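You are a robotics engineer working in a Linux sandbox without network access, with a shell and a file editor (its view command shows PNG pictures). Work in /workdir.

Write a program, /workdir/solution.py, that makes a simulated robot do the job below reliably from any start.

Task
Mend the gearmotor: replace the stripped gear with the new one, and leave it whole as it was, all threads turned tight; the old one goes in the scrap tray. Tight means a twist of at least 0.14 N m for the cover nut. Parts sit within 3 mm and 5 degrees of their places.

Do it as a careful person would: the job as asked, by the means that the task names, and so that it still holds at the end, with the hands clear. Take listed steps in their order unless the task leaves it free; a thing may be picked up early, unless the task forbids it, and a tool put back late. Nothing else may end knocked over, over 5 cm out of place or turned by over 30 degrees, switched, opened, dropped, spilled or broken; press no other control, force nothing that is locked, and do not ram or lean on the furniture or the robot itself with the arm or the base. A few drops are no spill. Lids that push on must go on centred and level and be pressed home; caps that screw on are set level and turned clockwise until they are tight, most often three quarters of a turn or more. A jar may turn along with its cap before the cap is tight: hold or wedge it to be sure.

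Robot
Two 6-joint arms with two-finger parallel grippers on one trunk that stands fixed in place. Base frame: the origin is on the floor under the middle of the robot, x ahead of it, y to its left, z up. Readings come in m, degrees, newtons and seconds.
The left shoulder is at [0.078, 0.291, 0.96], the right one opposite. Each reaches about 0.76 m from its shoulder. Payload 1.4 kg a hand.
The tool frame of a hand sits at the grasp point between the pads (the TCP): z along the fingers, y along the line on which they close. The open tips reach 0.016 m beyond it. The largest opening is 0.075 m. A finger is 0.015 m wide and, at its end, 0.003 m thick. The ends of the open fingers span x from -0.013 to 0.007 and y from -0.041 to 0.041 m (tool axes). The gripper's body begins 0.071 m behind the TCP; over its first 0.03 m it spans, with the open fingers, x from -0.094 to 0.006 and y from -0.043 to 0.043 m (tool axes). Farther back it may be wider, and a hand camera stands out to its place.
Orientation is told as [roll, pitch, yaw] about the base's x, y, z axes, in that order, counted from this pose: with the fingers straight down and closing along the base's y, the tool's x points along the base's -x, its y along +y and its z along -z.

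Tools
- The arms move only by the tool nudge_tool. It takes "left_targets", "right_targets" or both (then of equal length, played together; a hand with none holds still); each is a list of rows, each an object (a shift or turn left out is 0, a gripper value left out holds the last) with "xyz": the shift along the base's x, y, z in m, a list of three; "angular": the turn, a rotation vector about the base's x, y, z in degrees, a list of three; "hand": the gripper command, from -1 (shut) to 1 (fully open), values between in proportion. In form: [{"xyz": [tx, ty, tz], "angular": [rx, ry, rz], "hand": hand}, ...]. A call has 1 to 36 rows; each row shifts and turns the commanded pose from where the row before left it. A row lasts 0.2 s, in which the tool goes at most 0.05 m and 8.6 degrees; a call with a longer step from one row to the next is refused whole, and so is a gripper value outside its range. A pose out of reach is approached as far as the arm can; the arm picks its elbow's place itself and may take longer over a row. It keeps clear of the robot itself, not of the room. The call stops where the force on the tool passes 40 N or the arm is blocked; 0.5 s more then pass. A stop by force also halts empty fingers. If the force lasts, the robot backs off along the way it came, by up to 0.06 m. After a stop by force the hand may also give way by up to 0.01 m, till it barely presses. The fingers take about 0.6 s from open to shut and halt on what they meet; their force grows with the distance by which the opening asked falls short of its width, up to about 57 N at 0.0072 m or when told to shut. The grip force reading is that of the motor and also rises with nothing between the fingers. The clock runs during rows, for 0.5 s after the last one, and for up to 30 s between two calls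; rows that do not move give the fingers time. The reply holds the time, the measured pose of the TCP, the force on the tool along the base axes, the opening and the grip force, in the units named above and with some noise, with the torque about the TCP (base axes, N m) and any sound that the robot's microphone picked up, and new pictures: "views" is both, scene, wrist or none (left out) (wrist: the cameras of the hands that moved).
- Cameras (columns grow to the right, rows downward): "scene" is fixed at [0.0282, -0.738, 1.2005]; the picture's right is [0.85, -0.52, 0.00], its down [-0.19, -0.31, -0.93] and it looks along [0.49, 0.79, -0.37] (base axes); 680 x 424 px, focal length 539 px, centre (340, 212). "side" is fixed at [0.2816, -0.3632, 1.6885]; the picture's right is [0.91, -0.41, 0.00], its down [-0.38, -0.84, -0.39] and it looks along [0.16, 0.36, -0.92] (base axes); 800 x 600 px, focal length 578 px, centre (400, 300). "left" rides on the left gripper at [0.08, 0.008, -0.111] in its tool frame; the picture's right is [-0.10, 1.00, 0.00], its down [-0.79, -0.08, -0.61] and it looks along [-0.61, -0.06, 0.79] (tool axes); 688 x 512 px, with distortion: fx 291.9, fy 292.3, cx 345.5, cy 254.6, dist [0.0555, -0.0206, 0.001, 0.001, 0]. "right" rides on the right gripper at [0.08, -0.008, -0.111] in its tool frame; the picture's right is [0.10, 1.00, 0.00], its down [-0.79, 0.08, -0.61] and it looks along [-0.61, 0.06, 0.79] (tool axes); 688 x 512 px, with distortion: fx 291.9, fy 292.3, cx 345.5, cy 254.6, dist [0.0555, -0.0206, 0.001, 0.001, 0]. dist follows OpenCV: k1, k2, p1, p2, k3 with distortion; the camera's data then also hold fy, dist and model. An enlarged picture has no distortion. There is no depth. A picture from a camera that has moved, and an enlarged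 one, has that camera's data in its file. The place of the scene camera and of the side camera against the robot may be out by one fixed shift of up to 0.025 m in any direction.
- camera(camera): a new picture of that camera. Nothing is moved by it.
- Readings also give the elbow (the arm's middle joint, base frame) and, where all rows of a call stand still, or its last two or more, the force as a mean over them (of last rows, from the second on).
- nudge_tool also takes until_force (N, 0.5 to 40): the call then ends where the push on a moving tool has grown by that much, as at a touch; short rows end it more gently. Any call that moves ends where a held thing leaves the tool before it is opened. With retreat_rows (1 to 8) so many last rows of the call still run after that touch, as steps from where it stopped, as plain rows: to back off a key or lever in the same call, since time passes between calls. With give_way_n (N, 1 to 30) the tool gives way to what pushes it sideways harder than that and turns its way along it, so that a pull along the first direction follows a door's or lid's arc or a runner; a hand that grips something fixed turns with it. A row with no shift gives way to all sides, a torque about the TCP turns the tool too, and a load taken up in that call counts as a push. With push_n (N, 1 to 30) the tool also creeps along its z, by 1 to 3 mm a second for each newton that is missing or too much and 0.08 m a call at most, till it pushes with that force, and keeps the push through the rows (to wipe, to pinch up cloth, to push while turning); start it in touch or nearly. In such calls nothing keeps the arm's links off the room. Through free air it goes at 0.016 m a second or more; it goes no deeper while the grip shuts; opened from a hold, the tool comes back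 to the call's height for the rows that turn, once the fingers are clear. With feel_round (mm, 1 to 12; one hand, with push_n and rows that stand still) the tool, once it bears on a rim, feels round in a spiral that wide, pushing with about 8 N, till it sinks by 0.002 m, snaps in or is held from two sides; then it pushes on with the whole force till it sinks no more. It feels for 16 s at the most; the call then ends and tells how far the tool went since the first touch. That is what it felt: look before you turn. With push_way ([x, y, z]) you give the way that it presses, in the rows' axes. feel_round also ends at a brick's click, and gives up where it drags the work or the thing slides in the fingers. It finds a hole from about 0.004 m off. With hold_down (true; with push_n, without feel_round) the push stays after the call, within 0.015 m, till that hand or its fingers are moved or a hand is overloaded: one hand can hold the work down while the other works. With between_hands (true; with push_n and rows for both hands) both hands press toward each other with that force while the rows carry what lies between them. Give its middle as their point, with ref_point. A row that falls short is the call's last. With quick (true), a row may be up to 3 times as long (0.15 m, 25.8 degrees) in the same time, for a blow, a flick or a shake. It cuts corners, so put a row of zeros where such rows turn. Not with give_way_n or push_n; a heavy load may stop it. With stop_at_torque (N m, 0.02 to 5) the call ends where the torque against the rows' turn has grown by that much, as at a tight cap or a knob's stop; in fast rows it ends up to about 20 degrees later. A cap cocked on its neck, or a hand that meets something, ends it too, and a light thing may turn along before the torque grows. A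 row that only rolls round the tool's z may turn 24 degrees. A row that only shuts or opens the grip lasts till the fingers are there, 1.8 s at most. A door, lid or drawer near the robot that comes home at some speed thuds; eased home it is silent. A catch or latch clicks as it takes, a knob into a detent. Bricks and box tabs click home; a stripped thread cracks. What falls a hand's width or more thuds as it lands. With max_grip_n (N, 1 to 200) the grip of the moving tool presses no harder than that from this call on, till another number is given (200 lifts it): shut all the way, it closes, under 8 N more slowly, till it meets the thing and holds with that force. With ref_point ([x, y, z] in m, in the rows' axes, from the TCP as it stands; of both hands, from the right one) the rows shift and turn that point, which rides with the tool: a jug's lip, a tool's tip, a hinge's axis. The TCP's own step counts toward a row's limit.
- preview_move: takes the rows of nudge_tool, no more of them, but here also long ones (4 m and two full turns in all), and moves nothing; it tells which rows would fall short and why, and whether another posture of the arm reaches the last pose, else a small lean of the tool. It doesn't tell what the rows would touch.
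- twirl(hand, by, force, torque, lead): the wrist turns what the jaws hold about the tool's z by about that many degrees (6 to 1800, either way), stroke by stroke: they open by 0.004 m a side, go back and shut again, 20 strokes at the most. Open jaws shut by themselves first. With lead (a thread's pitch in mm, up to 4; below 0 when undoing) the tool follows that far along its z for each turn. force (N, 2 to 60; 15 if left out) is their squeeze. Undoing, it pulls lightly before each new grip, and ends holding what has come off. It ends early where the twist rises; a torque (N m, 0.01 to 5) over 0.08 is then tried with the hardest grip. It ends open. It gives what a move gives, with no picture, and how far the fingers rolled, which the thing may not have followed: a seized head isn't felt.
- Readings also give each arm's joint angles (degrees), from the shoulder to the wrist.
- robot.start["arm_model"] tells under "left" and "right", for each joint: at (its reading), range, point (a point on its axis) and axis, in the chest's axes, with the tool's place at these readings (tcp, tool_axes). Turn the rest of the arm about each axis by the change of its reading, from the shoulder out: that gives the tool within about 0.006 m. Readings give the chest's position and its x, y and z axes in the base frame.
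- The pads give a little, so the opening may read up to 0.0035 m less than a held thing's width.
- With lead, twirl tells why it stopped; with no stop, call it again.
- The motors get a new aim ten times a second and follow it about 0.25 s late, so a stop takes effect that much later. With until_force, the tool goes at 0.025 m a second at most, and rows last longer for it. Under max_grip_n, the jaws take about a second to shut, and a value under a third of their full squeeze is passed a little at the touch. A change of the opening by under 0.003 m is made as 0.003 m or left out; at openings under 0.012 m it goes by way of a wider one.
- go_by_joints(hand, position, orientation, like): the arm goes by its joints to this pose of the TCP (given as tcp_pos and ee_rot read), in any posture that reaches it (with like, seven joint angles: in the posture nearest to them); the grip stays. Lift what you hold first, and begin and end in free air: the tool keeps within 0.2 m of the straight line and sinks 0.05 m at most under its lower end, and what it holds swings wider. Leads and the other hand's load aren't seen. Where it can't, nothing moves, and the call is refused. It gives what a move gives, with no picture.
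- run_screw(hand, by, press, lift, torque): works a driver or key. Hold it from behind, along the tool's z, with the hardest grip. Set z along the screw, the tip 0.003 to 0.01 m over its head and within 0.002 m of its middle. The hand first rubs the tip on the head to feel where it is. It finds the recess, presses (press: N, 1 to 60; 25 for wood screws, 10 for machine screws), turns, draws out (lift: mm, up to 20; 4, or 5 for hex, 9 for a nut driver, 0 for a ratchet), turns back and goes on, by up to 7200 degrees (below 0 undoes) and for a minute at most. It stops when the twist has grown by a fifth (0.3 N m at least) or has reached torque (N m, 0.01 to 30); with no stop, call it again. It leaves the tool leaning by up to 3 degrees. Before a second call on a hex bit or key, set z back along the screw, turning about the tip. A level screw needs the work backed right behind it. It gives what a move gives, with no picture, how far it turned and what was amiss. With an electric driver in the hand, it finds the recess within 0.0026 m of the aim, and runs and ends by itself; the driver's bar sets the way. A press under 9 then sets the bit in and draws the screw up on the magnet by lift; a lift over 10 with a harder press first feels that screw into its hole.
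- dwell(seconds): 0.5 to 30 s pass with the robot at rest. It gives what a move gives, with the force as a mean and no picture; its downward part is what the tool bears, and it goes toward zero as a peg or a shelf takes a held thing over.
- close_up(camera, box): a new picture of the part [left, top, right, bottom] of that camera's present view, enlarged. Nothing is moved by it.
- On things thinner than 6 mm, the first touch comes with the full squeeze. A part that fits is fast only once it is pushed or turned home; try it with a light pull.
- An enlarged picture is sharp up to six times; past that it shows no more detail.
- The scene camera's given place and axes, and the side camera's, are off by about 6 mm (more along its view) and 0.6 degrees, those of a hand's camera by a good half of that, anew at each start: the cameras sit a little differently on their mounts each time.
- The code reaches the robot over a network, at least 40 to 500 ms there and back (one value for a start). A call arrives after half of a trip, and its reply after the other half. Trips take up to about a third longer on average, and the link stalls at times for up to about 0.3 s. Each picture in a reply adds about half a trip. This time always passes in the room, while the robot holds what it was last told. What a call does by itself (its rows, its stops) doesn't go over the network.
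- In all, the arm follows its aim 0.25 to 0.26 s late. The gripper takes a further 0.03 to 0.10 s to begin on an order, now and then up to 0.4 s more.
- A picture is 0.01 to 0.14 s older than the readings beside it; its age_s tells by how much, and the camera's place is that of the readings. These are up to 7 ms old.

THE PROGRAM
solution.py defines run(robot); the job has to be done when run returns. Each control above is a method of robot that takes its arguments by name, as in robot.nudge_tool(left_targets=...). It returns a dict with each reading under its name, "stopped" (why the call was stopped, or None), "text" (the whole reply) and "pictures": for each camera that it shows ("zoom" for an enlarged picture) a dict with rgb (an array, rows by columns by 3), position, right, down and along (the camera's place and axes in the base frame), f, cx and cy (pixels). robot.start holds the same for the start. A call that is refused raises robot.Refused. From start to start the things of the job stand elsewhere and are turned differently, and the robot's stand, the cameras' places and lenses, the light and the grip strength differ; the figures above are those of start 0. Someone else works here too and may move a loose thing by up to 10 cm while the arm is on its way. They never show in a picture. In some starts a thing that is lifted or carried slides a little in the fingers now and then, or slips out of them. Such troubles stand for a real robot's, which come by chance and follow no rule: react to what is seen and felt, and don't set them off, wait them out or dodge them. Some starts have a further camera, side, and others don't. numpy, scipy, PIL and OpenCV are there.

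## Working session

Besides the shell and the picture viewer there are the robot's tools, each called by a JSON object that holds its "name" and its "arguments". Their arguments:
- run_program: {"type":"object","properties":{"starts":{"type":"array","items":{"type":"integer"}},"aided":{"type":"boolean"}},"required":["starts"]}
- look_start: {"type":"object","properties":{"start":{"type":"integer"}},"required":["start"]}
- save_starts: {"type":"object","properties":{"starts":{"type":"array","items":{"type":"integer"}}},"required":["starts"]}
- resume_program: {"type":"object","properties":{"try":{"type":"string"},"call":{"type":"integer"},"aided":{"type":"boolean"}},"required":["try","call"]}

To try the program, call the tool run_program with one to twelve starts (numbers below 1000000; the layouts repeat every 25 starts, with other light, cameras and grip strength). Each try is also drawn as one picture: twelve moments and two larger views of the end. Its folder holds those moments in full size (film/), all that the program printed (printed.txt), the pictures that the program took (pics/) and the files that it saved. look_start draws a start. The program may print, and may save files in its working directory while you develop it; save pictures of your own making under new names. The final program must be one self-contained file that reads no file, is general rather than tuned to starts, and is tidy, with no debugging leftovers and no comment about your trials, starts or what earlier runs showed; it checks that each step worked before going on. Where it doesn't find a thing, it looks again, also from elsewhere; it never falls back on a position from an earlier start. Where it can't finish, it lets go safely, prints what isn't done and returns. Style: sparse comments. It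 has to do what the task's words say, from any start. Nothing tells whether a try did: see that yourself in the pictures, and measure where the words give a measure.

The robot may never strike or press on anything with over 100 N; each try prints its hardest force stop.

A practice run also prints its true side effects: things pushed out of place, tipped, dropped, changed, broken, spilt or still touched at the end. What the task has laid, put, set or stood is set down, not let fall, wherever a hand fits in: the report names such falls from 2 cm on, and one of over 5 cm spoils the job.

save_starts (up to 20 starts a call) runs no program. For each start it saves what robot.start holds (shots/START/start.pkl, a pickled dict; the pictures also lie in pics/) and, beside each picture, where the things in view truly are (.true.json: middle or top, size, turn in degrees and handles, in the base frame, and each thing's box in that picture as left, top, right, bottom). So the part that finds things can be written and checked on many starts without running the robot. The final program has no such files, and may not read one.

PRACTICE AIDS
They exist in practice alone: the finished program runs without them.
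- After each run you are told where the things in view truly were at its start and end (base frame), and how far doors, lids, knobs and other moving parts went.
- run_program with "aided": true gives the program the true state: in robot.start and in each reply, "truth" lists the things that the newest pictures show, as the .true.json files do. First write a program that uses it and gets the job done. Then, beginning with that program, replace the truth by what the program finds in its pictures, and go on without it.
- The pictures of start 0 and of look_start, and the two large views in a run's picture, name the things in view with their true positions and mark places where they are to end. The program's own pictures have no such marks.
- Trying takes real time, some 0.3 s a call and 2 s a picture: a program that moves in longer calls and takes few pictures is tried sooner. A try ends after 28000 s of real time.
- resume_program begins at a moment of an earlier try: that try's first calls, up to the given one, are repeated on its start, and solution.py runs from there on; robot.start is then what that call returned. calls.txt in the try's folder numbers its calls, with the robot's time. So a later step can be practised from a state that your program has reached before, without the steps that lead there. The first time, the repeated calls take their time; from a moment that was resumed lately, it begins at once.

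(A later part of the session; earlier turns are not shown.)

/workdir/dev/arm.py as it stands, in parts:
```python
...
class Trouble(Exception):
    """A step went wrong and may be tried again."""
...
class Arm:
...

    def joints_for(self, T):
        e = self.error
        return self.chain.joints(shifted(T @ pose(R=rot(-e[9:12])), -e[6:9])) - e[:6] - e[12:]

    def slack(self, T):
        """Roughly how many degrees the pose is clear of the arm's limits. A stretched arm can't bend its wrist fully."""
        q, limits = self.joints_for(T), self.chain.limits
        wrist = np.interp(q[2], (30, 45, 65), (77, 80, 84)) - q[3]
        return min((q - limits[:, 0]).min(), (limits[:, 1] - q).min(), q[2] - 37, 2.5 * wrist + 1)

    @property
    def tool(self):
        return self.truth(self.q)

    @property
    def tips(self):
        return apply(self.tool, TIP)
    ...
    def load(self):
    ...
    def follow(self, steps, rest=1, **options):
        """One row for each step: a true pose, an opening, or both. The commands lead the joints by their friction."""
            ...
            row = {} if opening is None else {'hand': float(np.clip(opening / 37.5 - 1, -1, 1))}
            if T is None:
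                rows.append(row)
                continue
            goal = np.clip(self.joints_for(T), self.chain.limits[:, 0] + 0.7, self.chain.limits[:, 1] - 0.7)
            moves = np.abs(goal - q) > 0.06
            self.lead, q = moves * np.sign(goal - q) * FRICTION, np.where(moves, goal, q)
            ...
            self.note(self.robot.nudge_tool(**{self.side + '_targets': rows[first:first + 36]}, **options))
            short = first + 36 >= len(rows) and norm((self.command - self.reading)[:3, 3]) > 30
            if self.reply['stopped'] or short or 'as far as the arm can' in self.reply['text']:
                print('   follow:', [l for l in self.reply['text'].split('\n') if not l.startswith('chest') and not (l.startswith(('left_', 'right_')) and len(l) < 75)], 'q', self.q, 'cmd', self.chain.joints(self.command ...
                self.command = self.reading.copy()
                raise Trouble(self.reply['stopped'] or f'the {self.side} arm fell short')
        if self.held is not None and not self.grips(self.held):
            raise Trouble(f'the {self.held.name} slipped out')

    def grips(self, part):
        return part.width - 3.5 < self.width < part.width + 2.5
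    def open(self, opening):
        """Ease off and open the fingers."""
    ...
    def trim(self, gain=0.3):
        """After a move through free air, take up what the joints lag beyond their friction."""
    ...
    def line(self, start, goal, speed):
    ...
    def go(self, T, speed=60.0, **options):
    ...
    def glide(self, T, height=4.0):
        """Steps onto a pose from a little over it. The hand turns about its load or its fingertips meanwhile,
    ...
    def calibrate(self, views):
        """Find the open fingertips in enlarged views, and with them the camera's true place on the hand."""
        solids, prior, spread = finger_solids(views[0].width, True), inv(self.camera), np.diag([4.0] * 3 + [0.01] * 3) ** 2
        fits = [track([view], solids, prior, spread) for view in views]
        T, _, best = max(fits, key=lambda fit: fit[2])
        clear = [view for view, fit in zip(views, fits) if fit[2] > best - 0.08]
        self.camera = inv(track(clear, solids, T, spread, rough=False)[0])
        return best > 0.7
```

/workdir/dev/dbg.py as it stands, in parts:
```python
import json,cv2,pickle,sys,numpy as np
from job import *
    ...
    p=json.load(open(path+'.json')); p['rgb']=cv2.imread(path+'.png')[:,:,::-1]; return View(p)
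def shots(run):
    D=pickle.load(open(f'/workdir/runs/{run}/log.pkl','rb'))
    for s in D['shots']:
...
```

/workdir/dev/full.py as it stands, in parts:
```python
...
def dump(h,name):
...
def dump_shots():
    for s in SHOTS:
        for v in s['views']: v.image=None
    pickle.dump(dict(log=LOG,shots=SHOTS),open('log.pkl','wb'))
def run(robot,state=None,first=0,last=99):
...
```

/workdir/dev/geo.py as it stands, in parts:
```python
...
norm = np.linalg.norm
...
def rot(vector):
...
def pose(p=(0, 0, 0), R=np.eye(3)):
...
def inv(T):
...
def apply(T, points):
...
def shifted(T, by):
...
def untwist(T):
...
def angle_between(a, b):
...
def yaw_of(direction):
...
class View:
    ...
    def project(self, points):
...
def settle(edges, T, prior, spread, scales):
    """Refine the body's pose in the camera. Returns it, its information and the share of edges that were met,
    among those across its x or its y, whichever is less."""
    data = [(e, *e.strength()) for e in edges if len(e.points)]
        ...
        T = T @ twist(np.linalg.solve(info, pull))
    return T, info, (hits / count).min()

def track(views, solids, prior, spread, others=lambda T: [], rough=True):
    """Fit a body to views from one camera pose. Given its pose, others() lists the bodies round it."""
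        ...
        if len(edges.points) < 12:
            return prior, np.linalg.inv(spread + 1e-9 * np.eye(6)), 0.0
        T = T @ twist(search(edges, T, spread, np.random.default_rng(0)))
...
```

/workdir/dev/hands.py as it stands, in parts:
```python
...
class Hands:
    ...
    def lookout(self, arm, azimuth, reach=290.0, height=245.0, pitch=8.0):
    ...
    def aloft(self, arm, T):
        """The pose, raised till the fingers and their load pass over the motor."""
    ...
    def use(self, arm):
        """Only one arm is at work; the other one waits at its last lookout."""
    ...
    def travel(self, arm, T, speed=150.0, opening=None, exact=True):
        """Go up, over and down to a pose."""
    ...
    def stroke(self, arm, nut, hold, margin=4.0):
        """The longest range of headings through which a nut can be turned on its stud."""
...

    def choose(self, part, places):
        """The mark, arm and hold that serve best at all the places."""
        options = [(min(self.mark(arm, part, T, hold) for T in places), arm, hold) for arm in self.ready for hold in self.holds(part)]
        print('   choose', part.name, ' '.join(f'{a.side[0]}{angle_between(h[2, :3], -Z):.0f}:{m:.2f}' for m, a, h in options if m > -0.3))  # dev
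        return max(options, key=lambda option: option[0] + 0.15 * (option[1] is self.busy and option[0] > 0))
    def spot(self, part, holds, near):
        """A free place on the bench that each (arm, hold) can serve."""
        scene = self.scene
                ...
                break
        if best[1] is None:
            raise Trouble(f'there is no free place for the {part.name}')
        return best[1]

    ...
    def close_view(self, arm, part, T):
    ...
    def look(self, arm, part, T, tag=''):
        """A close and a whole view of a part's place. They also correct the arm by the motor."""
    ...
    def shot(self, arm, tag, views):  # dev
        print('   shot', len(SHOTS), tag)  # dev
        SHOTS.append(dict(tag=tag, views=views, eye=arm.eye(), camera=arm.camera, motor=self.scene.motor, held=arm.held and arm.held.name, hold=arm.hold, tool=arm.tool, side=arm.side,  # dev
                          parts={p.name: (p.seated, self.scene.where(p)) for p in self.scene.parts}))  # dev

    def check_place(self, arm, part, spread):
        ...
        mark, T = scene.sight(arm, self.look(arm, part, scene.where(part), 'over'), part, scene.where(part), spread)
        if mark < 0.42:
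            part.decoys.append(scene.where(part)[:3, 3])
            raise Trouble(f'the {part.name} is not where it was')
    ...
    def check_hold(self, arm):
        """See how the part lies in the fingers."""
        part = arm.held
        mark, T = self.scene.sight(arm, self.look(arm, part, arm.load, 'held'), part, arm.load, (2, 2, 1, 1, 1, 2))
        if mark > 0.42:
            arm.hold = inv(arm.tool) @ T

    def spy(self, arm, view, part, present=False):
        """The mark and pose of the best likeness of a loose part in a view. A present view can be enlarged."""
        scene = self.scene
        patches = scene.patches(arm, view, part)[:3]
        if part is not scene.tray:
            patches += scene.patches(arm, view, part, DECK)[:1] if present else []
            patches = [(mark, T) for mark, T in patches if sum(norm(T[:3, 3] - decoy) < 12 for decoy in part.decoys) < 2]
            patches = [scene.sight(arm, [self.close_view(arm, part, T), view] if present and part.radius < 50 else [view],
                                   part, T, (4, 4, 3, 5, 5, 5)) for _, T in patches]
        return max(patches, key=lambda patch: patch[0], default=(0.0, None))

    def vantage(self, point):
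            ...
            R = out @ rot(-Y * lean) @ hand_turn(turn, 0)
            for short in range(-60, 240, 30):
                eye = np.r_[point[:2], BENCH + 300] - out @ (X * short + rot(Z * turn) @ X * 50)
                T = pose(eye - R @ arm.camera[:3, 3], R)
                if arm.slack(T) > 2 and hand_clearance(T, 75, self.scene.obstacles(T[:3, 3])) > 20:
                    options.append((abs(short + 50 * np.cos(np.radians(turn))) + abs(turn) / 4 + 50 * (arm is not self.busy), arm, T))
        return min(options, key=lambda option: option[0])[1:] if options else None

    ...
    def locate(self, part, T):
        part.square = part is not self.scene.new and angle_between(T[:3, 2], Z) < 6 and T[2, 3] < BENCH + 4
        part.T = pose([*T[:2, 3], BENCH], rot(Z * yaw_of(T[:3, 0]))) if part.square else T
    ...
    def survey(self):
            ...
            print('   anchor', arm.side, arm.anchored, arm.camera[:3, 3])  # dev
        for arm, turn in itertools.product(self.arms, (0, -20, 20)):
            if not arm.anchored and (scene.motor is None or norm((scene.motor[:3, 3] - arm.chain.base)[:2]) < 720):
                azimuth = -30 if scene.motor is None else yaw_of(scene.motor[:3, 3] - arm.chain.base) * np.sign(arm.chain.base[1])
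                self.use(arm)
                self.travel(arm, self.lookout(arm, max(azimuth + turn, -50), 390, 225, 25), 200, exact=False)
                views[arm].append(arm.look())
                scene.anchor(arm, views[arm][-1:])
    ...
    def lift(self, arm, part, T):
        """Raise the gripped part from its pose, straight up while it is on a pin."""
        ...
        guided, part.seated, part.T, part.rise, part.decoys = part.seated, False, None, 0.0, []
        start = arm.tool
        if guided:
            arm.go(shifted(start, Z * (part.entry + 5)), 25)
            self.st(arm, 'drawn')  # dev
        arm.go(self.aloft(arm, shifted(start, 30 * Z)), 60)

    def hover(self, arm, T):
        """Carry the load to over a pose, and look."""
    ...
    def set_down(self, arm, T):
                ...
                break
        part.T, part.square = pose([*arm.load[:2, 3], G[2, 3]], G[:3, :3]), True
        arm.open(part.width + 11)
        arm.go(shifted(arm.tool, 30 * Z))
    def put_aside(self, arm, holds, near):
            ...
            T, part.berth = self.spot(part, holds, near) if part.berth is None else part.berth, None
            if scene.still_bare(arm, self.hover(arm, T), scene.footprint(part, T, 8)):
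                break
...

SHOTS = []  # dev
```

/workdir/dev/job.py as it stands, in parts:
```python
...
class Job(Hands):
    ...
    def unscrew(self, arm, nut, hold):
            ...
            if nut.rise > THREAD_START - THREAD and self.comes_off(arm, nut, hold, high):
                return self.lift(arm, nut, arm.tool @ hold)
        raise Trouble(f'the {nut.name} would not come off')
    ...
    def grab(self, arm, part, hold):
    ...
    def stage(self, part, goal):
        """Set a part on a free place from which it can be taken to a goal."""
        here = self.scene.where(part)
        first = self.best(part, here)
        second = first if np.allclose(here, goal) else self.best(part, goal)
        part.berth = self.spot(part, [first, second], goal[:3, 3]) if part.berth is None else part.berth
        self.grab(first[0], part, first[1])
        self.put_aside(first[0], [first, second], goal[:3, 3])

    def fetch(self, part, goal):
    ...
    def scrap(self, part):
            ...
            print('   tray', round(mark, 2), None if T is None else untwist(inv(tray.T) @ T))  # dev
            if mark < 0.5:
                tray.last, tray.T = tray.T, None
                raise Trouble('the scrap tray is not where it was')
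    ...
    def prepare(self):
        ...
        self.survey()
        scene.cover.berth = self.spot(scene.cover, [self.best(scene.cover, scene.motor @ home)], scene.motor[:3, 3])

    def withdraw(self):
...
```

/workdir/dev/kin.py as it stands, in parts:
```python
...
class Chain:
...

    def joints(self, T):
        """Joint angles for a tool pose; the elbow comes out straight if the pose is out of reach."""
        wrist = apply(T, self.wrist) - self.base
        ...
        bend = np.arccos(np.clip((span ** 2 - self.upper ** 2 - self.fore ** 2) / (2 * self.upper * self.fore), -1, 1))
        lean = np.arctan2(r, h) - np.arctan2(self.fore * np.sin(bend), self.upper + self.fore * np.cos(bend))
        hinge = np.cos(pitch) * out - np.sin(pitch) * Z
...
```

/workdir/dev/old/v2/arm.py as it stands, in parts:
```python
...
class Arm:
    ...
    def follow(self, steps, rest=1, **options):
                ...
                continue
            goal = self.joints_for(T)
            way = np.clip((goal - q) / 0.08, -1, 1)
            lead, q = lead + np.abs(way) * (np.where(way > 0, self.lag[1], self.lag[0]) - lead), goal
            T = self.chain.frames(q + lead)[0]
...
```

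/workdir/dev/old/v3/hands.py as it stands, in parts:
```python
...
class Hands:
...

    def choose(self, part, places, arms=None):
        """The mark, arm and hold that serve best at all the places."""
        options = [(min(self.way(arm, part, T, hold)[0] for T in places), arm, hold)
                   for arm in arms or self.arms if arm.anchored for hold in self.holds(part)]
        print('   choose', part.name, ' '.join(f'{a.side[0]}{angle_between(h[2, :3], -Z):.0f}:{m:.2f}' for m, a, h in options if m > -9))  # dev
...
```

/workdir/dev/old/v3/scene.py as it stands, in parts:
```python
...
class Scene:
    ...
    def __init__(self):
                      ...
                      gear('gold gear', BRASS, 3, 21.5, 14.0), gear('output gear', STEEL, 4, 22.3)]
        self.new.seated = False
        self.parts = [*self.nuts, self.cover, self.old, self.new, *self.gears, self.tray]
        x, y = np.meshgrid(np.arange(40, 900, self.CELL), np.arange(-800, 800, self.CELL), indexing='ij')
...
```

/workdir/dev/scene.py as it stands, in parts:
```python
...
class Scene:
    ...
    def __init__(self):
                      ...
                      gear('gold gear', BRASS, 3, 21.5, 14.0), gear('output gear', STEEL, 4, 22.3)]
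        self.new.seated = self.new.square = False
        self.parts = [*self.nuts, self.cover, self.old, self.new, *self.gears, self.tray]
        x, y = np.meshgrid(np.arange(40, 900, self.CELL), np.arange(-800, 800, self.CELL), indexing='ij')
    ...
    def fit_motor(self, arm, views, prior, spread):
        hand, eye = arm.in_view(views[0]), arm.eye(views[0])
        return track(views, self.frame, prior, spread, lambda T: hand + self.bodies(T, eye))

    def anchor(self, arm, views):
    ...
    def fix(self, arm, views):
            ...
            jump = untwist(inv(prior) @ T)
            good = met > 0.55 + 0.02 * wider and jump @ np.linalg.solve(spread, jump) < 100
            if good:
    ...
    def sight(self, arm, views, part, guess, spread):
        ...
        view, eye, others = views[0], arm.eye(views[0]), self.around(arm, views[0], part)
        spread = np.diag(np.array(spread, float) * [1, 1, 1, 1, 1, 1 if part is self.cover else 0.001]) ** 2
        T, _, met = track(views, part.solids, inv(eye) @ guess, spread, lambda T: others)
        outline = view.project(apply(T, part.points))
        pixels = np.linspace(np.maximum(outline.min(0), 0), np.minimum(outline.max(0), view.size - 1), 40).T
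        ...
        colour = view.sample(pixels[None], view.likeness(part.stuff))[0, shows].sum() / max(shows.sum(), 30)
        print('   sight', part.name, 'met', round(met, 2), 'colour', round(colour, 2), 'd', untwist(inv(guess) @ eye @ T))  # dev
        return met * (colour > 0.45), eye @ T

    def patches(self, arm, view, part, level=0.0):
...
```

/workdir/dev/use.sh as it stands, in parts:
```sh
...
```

View /tmp/m1.png

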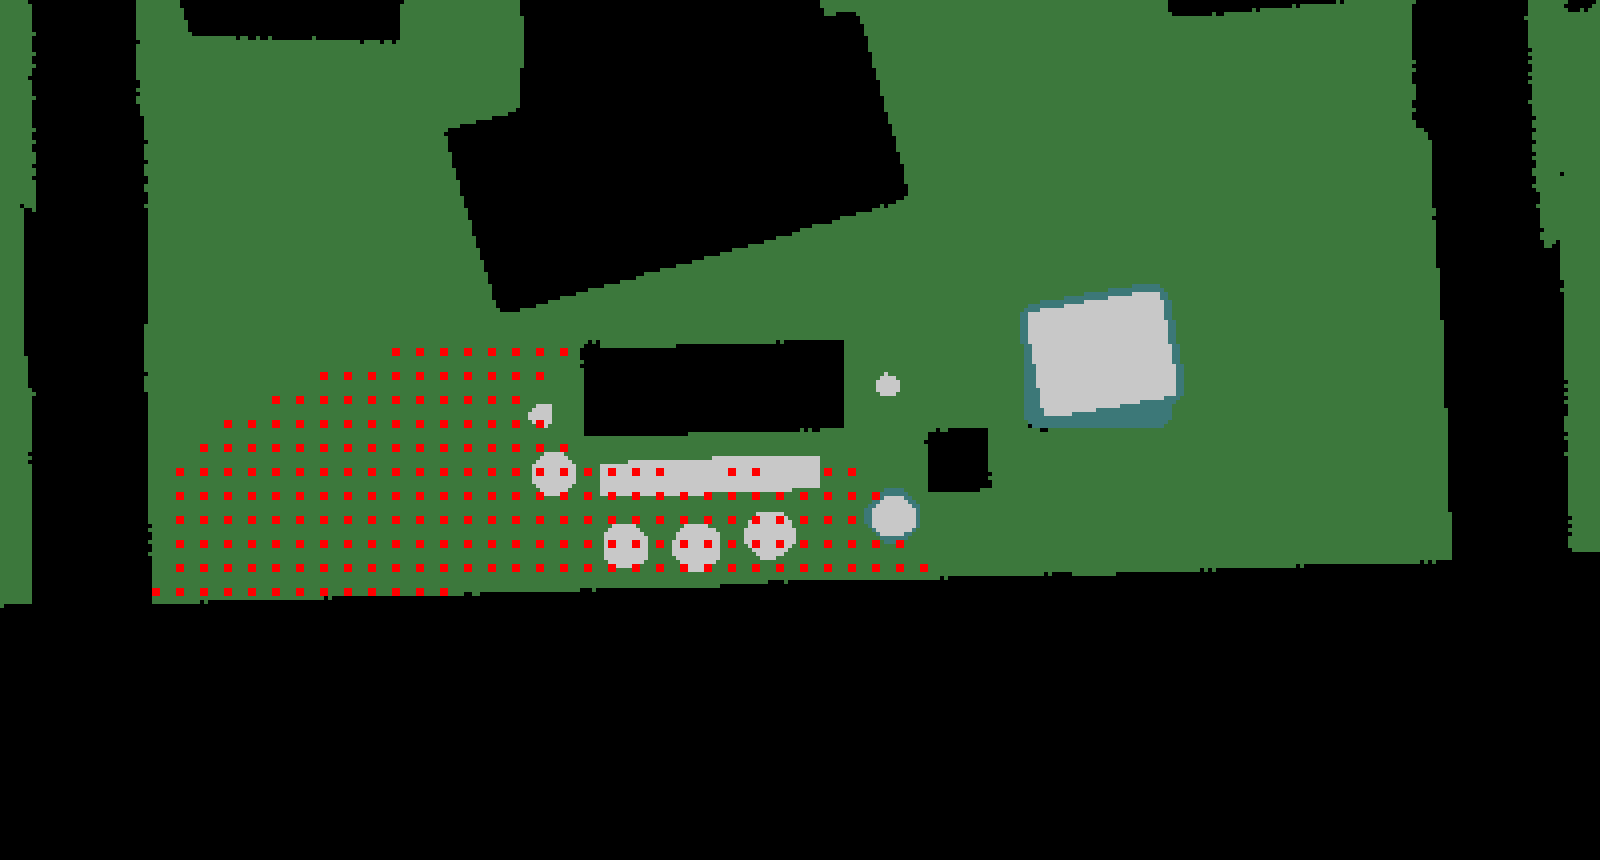

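```bash
cd /workdir/dev; python - <<'E'
def sub(f,pairs):
    s=open(f).read()
    for a,b in pairs:
        assert s.count(a)==1,(f,a,s.count(a))
        s=s.replace(a,b)
    open(f,'w').write(s)
sub('geo.py',[('''Returns it, its information and the share of edges that were met,
    among those across its x or its y, whichever is less."""''','''Returns it, its information and the shares of edges that were met,
    among those across its x and across its y."""'''),
('return T, info, (hits / count).min()','return T, info, hits / count'),
('return prior, np.linalg.inv(spread + 1e-9 * np.eye(6)), 0.0','return prior, np.linalg.inv(spread + 1e-9 * np.eye(6)), np.zeros(2)')])
sub('kin.py',[('''    def joints(self, T):
        """Joint angles for a tool pose; the elbow comes out straight if the pose is out of reach."""''','''    def joints(self, T, elbow=0.0):
        """Joint angles for a tool pose. If it is too far off, the elbow stays bent by the given angle."""'''),
('''        lean = np.arctan2(r, h)''','''        bend = max(bend, np.radians(elbow - self.bend))
        lean = np.arctan2(r, h)''')])
sub('arm.py',[('''    def joints_for(self, T):
        e = self.error
        return self.chain.joints(shifted(T @ pose(R=rot(-e[9:12])), -e[6:9])) - e[:6] - e[12:]

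    def slack(self, T):
        """Roughly how many degrees the pose is clear of the arm's limits. A stretched arm can't bend its wrist fully."""
        q, limits = self.joints_for(T), self.chain.limits
        wrist = np.interp(q[2], (30, 45, 65), (77, 80, 84)) - q[3]
        return min((q - limits[:, 0]).min(), (limits[:, 1] - q).min(), q[2] - 37, 2.5 * wrist + 1)
''','''    def joints_for(self, T):
        e = self.error
        return self.chain.joints(shifted(T @ pose(R=rot(-e[9:12])), -e[6:9]), 29 + e[2]) - e[:6] - e[12:]

    def limits(self, q):
        """The joints' ranges. A stretched arm can't bend its wrist fully."""
        low, high = (self.chain.limits + [0.7, -0.7]).T
        high[3] = np.interp(q[2], (30, 45, 65), (79, 82, high[3]))
        return low, high

    def slack(self, T):
        """Roughly how many degrees the pose is clear of the arm's limits."""
        q = self.joints_for(T)
        low, high = self.limits(q)
        return min((q - low).min(), (high - q).min(), q[2] - 37, 2.5 * (high[3] - q[3]) - 4)
'''),
('''            goal = np.clip(self.joints_for(T), self.chain.limits[:, 0] + 0.7, self.chain.limits[:, 1] - 0.7)
''','''            goal = self.joints_for(T)
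            goal = np.clip(goal, *self.limits(goal))
'''),
('''            short = first + 36 >= len(rows) and norm((self.command - self.reading)[:3, 3]) > 30
            if self.reply['stopped'] or short or 'as far as the arm can' in self.reply['text']:
''','''            if self.reply['stopped'] or 'as far as the arm can' in self.reply['text']:
'''),
('''                raise Trouble(self.reply['stopped'] or f'the {self.side} arm fell short')
''','''                raise Trouble(self.reply['stopped'] or f'the {self.side} arm fell short')
        if norm((self.command - self.reading)[:3, 3]) > 30:
            print('   lags:', 'q', self.q, 'cmd', self.chain.joints(self.command), (self.command - self.reading)[:3, 3], self.force)  # dev
            raise Trouble(f'the {self.side} arm is held back')
'''),
('''        solids, prior, spread = finger_solids(views[0].width, True), inv(self.camera), np.diag([4.0] * 3 + [0.01] * 3) ** 2
        fits = [track([view], solids, prior, spread) for view in views]
        T, _, best = max(fits, key=lambda fit: fit[2])
        clear = [view for view, fit in zip(views, fits) if fit[2] > best - 0.08]
        self.camera = inv(track(clear, solids, T, spread, rough=False)[0])
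        return best > 0.7''','''        solids, along = finger_solids(views[0].width, True), np.r_[6 * self.camera[:3, 2], 0, 0, 0]
        spread = np.diag([3.5] * 3 + [0.01] * 3) ** 2 + np.outer(along, along)
        fits = [track([view], solids, inv(self.camera), spread) for view in views]
        T, _, best = max(fits, key=lambda fit: fit[2].mean())
        clear = [view for view, fit in zip(views, fits) if fit[2].mean() > best.mean() - 0.08]
        self.camera = inv(track(clear, solids, T, spread, rough=False)[0])
        return best.mean() > 0.65''')])
sub('scene.py',[('''        return track(views, self.frame, prior, spread, lambda T: hand + self.bodies(T, eye))
''','''        T, info, met = track(views, self.frame, prior, spread, lambda T: hand + self.bodies(T, eye))
        return T, info, met.mean()
'''),
('good = met > 0.55 + 0.02 * wider and','good = met > 0.52 + 0.02 * wider and'),
('''        spread = np.diag(np.array(spread, float) * [1, 1, 1, 1, 1, 1 if part is self.cover else 0.001]) ** 2
        T, _, met = track(views, part.solids, inv(eye) @ guess, spread, lambda T: others)
''','''        spread = np.diag(np.array(spread, float) * [1, 1, 1, 1, 1, 1 if part.radius > 50 else 0.001]) ** 2
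        T, _, met = track(views, part.solids, inv(eye) @ guess, spread, lambda T: others)
'''),
('''        print('   sight', part.name, 'met', round(met, 2), 'colour', round(colour, 2), 'd', untwist(inv(guess) @ eye @ T))  # dev
        return met * (colour > 0.45), eye @ T
''','''        # The part's size in the picture tells its distance only to about a hundredth.
        ray = eye[:3, :3] @ T[:3, 3]
        doubt = ((0.02 if part.radius > 50 else 0.008) * ray[2]) ** 2
        T = shifted(eye @ T, ray / ray[2] * (guess - eye @ T)[2, 3] * doubt / (doubt + spread[2, 2]))
        print('   sight', part.name, 'met', round(met.min(), 2), 'colour', round(colour, 2), 'd', untwist(inv(guess) @ T))  # dev
        return met.min() * (colour > 0.45), T
'''),
("        self.new.seated = self.new.square = False\n","        self.new.seated = False\n"),
])
sub('hands.py',[('''    def choose(self, part, places):
        """The mark, arm and hold that serve best at all the places."""
        options = [(min(self.mark(arm, part, T, hold) for T in places), arm, hold) for arm in self.ready for hold in self.holds(part)]
''','''    def choose(self, part, places, arms=None):
        """The mark, arm and hold that serve best at all the places."""
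        options = [(min(self.mark(arm, part, T, hold) for T in places), arm, hold) for arm in arms or self.ready for hold in self.holds(part)]
'''),
('''        """A free place on the bench that each (arm, hold) can serve."""''','''        """A free place on the bench that each (arm, hold) can serve, or None."""'''),
('''        if best[1] is None:
            raise Trouble(f'there is no free place for the {part.name}')
        return best[1]''','''        return best[1]'''),
('''        print('   shot', len(SHOTS), tag)  # dev
        SHOTS.append(dict(tag=tag, views=views, eye=arm.eye(), camera=arm.camera, motor=self.scene.motor, held=arm.held and arm.held.name, hold=arm.hold, tool=arm.tool, side=arm.side,  # dev
                          parts={p.name: (p.seated, self.scene.where(p)) for p in self.scene.parts}))  # dev
''','''        keep_shot(self, arm, tag, views)  # dev
'''),
('''        part = arm.held
        mark, T = self.scene.sight(arm, self.look(arm, part, arm.load, 'held'), part, arm.load, (2, 2, 1, 1, 1, 2))
        if mark > 0.42:
            arm.hold = inv(arm.tool) @ T
''','''        part = arm.held
        views = self.look(arm, part, arm.load, 'held')
        for spread in ((2, 2, 1.5, 1, 1, 2), (0.2 * part.radius + 2, 3, 4, 6, 8, 3)):
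            mark, T = self.scene.sight(arm, views, part, arm.load, spread)
            if mark > 0.42:
                arm.hold = inv(arm.tool) @ T
                return
        raise Trouble(f'the {part.name} has shifted in the fingers')
'''),
('''        if part is not scene.tray:
            patches += scene.patches(arm, view, part, DECK)[:1] if present else []
            patches = [(mark, T) for mark, T in patches if sum(norm(T[:3, 3] - decoy) < 12 for decoy in part.decoys) < 2]
            patches = [scene.sight(arm, [self.close_view(arm, part, T), view] if present and part.radius < 50 else [view],
                                   part, T, (4, 4, 3, 5, 5, 5)) for _, T in patches]
        return max(patches, key=lambda patch: patch[0], default=(0.0, None))
''','''        if present and part is not scene.tray:
            patches += scene.patches(arm, view, part, DECK)[:1]
        spread = (12, 12, 1.5, 1, 1, 8) if part is scene.tray else (4, 4, 3, 5, 5, 5)
        fits = [scene.sight(arm, [self.close_view(arm, part, T), view] if present and part.radius < 50 else [view], part, T, spread)
                for _, T in patches if sum(norm(T[:3, 3] - decoy) < 12 for decoy in part.decoys) < 2]
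        return max(fits, key=lambda fit: fit[0], default=(0.0, None))
'''),
('''            for short in range(-60, 240, 30):
                eye = np.r_[point[:2], BENCH + 300] - out @ (X * short + rot(Z * turn) @ X * 50)
                T = pose(eye - R @ arm.camera[:3, 3], R)
                if arm.slack(T) > 2 and hand_clearance(T, 75, self.scene.obstacles(T[:3, 3])) > 20:
                    options.append((abs(short + 50 * np.cos(np.radians(turn))) + abs(turn) / 4 + 50 * (arm is not self.busy), arm, T))
''','''            for short in range(-60, 300, 30):
                eye = np.r_[point[:2], BENCH + 300] - out @ (X * short + rot(Z * turn) @ X * 90)
                T = pose(eye - R @ arm.camera[:3, 3], R)
                column, row = arm.whole.project(apply(inv(T @ arm.camera), point)) / arm.whole.size
                if abs(column - 0.5) < 0.35 and 0.14 < row < 0.4 and arm.slack(T) > 2 and hand_clearance(T, 75, self.scene.obstacles(T[:3, 3])) > 20:
                    options.append((norm((eye - point)[:2]) + abs(turn) / 4 + 50 * (arm is not self.busy), arm, T))
'''),
("part.square = part is not self.scene.new and angle_between(T[:3, 2], Z) < 6 and T[2, 3] < BENCH + 4","part.square = part is self.scene.tray or angle_between(T[:3, 2], Z) < 4 and T[2, 3] < BENCH + 3"),
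('''        for arm, turn in itertools.product(self.arms, (0, -20, 20)):
            if not arm.anchored and (scene.motor is None or norm((scene.motor[:3, 3] - arm.chain.base)[:2]) < 720):
                azimuth = -30 if scene.motor is None else yaw_of(scene.motor[:3, 3] - arm.chain.base) * np.sign(arm.chain.base[1])
                self.use(arm)
                self.travel(arm, self.lookout(arm, max(azimuth + turn, -50), 390, 225, 25), 200, exact=False)
''','''        for (turn, reach, pitch), arm in itertools.product(((0, 400, 38), (10, 460, 32), (25, 380, 30), (-15, 340, 42)), self.arms):
            if not arm.anchored:
                azimuth = -30 if scene.motor is None else yaw_of(scene.motor[:3, 3] - arm.chain.base) * np.sign(arm.chain.base[1])
                self.use(arm)
                self.travel(arm, self.lookout(arm, max(azimuth + turn, -55), reach, 225, pitch), 200, exact=False)
'''),
('''        start = arm.tool
        if guided:
            arm.go(shifted(start, Z * (part.entry + 5)), 25)
            self.st(arm, 'drawn')  # dev
        arm.go(self.aloft(arm, shifted(start, 30 * Z)), 60)
''','''        start = arm.tool
        if guided:
            arm.go(shifted(start, Z * (part.entry + 5)), 25)
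            self.st(arm, 'drawn')  # dev
        arm.go(self.aloft(arm, start), 60)
'''),
("        part.T, part.square = pose([*arm.load[:2, 3], G[2, 3]], G[:3, :3]), True\n","        part.T, part.square, part.berth = pose([*arm.load[:2, 3], G[2, 3]], G[:3, :3]), True, None\n"),
('''            if scene.still_bare(arm, self.hover(arm, T), scene.footprint(part, T, 8)):''','''            if T is None:
                raise Trouble(f'there is no free place for the {part.name}')
            if scene.still_bare(arm, self.hover(arm, T), scene.footprint(part, T, 8)):'''),
('SHOTS = []  # dev\n','from keep import keep_shot  # dev\n'),
])
sub('job.py',[('''                return self.lift(arm, nut, arm.tool @ hold)''','''                nut.seated = False
                return self.lift(arm, nut, arm.tool @ hold)'''),
('''        here = self.scene.where(part)
        first = self.best(part, here)
        second = first if np.allclose(here, goal) else self.best(part, goal)
        part.berth = self.spot(part, [first, second], goal[:3, 3]) if part.berth is None else part.berth
        self.grab(first[0], part, first[1])
        self.put_aside(first[0], [first, second], goal[:3, 3])
''','''        def merit(pair):
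            (mark, arm, _), (next_mark, next_arm, _) = pair
            return mark + next_mark + 0.6 * (arm is next_arm) + 0.2 * (arm is self.busy)

        options = [[self.choose(part, [T], [arm]) for arm in self.ready] for T in (self.scene.where(part), goal)]
        for first, second in sorted(itertools.product(*options), key=merit, reverse=True):
            holds = [first[1:], second[1:]]
            berth = self.spot(part, holds, goal[:3, 3]) if min(first[0], second[0]) > 0 else None
            if berth is not None:
                part.berth = berth
                self.grab(first[1], part, first[2])
                return self.put_aside(first[1], holds, goal[:3, 3])
        raise Trouble(f'the {part.name} can\\'t be brought within reach')
'''),
('''            if mark < 0.5:
                tray.last''','''            if mark < 0.42:
                tray.last'''),
('''        scene.cover.berth = self.spot(scene.cover, [self.best(scene.cover, scene.motor @ home)], scene.motor[:3, 3])
''','''        # Keep room for the long cover, and a place where the hands can pass a gear to each other.
        scene.cover.berth = self.spot(scene.cover, [self.best(scene.cover, scene.motor @ home)], scene.motor[:3, 3])
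        scene.old.berth = self.spot(scene.old, [(arm, self.holds(scene.old)[2]) for arm in self.ready], scene.motor[:3, 3])
'''),
])
sub('full.py',[('''    for s in SHOTS:
        for v in s['views']: v.image=None
    pickle.dump(dict(log=LOG,shots=SHOTS),open('log.pkl','wb'))''','''    pickle.dump(dict(log=LOG),open('log.pkl','wb'))''')])
sub('dbg.py',[('''def shots(run):
''','''class Lazy:
    def __init__(s,run): s.run=run; s.n=len(os.listdir(f'/workdir/runs/{run}/shots'))
    def __len__(s): return s.n
    def __getitem__(s,i):
        if i>=s.n: raise IndexError
        d=pickle.load(open(f'/workdir/runs/{s.run}/shots/{i}.pkl','rb'))
        for v in set(d['views']):
            v.rgb=cv2.imdecode(v.rgb,1); v.image=(v.rgb*v.gain).astype(np.float32)
        return d
def shots(run):
    if os.path.isdir(f'/workdir/runs/{run}/shots'): return Lazy(run)
'''),('import json,','import os,json,')])
E
cat > keep.py <<'E'
import os,pickle,copy,cv2
N=[0]
def keep_shot(h,arm,tag,views):
    os.makedirs('shots',exist_ok=True); print('   shot',N[0],tag); small={}
    for v in views:
        if id(v) not in small:
            w=small[id(v)]=copy.copy(v); w.image=None; w.rgb=cv2.imencode('.png',v.rgb,[cv2.IMWRITE_PNG_COMPRESSION,1])[1]
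    pickle.dump(dict(tag=tag,views=[small[id(v)] for v in views],eye=arm.eye(),camera=arm.camera,motor=h.scene.motor,held=arm.held and arm.held.name,hold=arm.hold,tool=arm.tool,side=arm.side,
        parts={p.name:(p.seated,h.scene.where(p)) for p in h.scene.parts}),open(f'shots/{N[0]}.pkl','wb')); N[0]+=1
E
df -h /workdir | tail -1; du -sh ../runs; python - <<'E'
import pickle,sys
sys.path.insert(0,'/workdir/dev')
from dbg import *
st=pickle.load(open('/workdir/shots/0/start.pkl','rb'))
c=Chain(st,'left'); print(c.limits,c.bend,c.upper,c.fore,c.base)
E
cat t_plan.py
```

```text
/dev/vda        252G  3.8G   78G   5% /
2.0G	../runs
[[-173.  148.]
 [ -88.  118.]
 [   2.  175.]
 [ -88.   88.]
 [   2.  178.]
 [-118.  118.]] 13.740643114993787 264.04656786256476 252.26918162946498 [ 60.  300.1 960.1]
from job import *
import time,io,contextlib,pickle,json,glob,sys
np.set_printoptions(suppress=True,linewidth=200,precision=0)
class R: pass
seen=set()
for s in range(25):
    r=R(); r.start=pickle.load(open(f'/workdir/shots/{s}/start.pkl','rb')); h=Job(r); sc=h.scene; d={}
    for f in glob.glob(f'/workdir/shots/{s}/pics/*.true.json'):
        for x in json.load(open(f))['things']:
            if 'centre' in x: d[x['name']]=x
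    c=d['gear cover plate']; sc.motor=pose([*1000*np.array(c['centre'][:2]),740],rot(Z*c['yaw']))
    key=tuple(sc.motor[:2,3].round())
    for a in h.arms: a.anchored=True
    out=[]
    def ch(p,T):
        with contextlib.redirect_stdout(io.StringIO()): m,a,hold=h.choose(p,[T])
        x=f'{p.name[:4]} {a.side[0]}{angle_between(hold[2,:3],-Z):.0f} {m:.1f}'
        if p in sc.nuts: lo,hi=h.stroke(a,p,hold); x+=f' {hi-lo:.0f}'
        out.append(x)
    P=lambda n: pose([*1000*np.array(d[n]['centre'][:2]),740],rot(Z*d[n]['yaw']))
    if 'new gear' in d: ch(sc.new,P('new gear'))
    if 'scrap tray' in d: sc.tray.T=P('scrap tray')
    if key not in seen:
        for p in [*sc.nuts,sc.cover,*sc.gears[::-1],sc.old]: ch(p,sc.where(p)); p.seated=False
    if sc.tray.T is not None: sc.old.seated=False; ch(sc.old,shifted(sc.tray.T,4*Z))
    seen.add(key); print(s,key,' | '.join(out))
```

```bash
cd /workdir/dev; cat > exp18.py <<'E'
import full
from full import *
def run(robot):
    h=Job(robot); sc=h.scene
    try:
        h.prepare(); full.dump(h,'state0.pkl')
        opts=[(h.choose(n,[sc.where(n)]),n) for n in sc.nuts]
        (m,arm,hold),nut=min(opts,key=lambda o:o[0][0])
        h.unscrew(arm,nut,hold); M=inv(sc.motor); home=sc.motor@nut.home
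        low,high=h.stroke(arm,nut,arm.hold)
        def off(): return apply(inv(home),arm.load[:3,3])
        for span in (120,60,90,300,45,120,75,300,100,60):
            top=min(high,low+span)
            steps=h.arc(arm,nut,arm.hold,top,nut.entry+11)
            arm.follow(steps+arm.glide(steps[-1])[1:],quick=True,rest=0); a=off()
            h.check_hold(arm); b=off()
            steps=arm.glide(h.at_nut(nut,arm.hold,top,nut.entry+3),4.5)
            arm.follow(arm.line(arm.tool,steps[0],50)+steps[1:],rest=0); c=off()
            arm.trim(0.8)
            steps=arm.glide(h.at_nut(nut,arm.hold,top,nut.entry+3),4.5)
            arm.follow(arm.line(arm.tool,steps[0],50)+steps[1:],rest=0); d=off()
            sc.fix(arm,[arm.look()]); e=off()
            steps=arm.glide(h.at_nut(nut,arm.hold,top,nut.entry-0.5),4.5)
            arm.follow(arm.line(arm.tool,steps[0],50)+steps[1:],rest=0); f=off()
            arm.follow([shifted(steps[-1],-depth*Z) for depth in (2.5,4.5,6)]); g=off(); F=arm.force
            arm.follow(h.arc(arm,nut,arm.hold,low,nut.entry-6.5,step=15),quick=True); k=off()
            nut.rise=THREAD_START-THREAD*(top-low)/360
            free=h.comes_off(arm,nut,arm.hold,low)
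            print(f'TRY span {top-low:.0f} engaged {not free} elbow {arm.joints_for(steps[-1])[2]:.0f}\n    hover',a,'fixed',b,'glide1',c,'glide2',d,'fixed',e,'\n    entry',f,'pushed',g,F,'turned',k,flush=True)
            if not free:
                arm.held=None; nut.seated=True; hold=arm.hold
                for i in range(6):
                    if i: h.regrip(arm,nut,hold,low)
                    arm.follow(h.arc(arm,nut,hold,high,nut.rise,THREAD),quick=True,rest=0); nut.rise=THREAD_START
                    if h.comes_off(arm,nut,hold,high): break
                print('    undone in',i+1); nut.seated=False; h.lift(arm,nut,arm.tool@hold)
    except Exception: traceback.print_exc(file=__import__('sys').stdout)
    print('\n'*3+'.'*1500)
E
bash use.sh exp18
```

```text
(no output)
```

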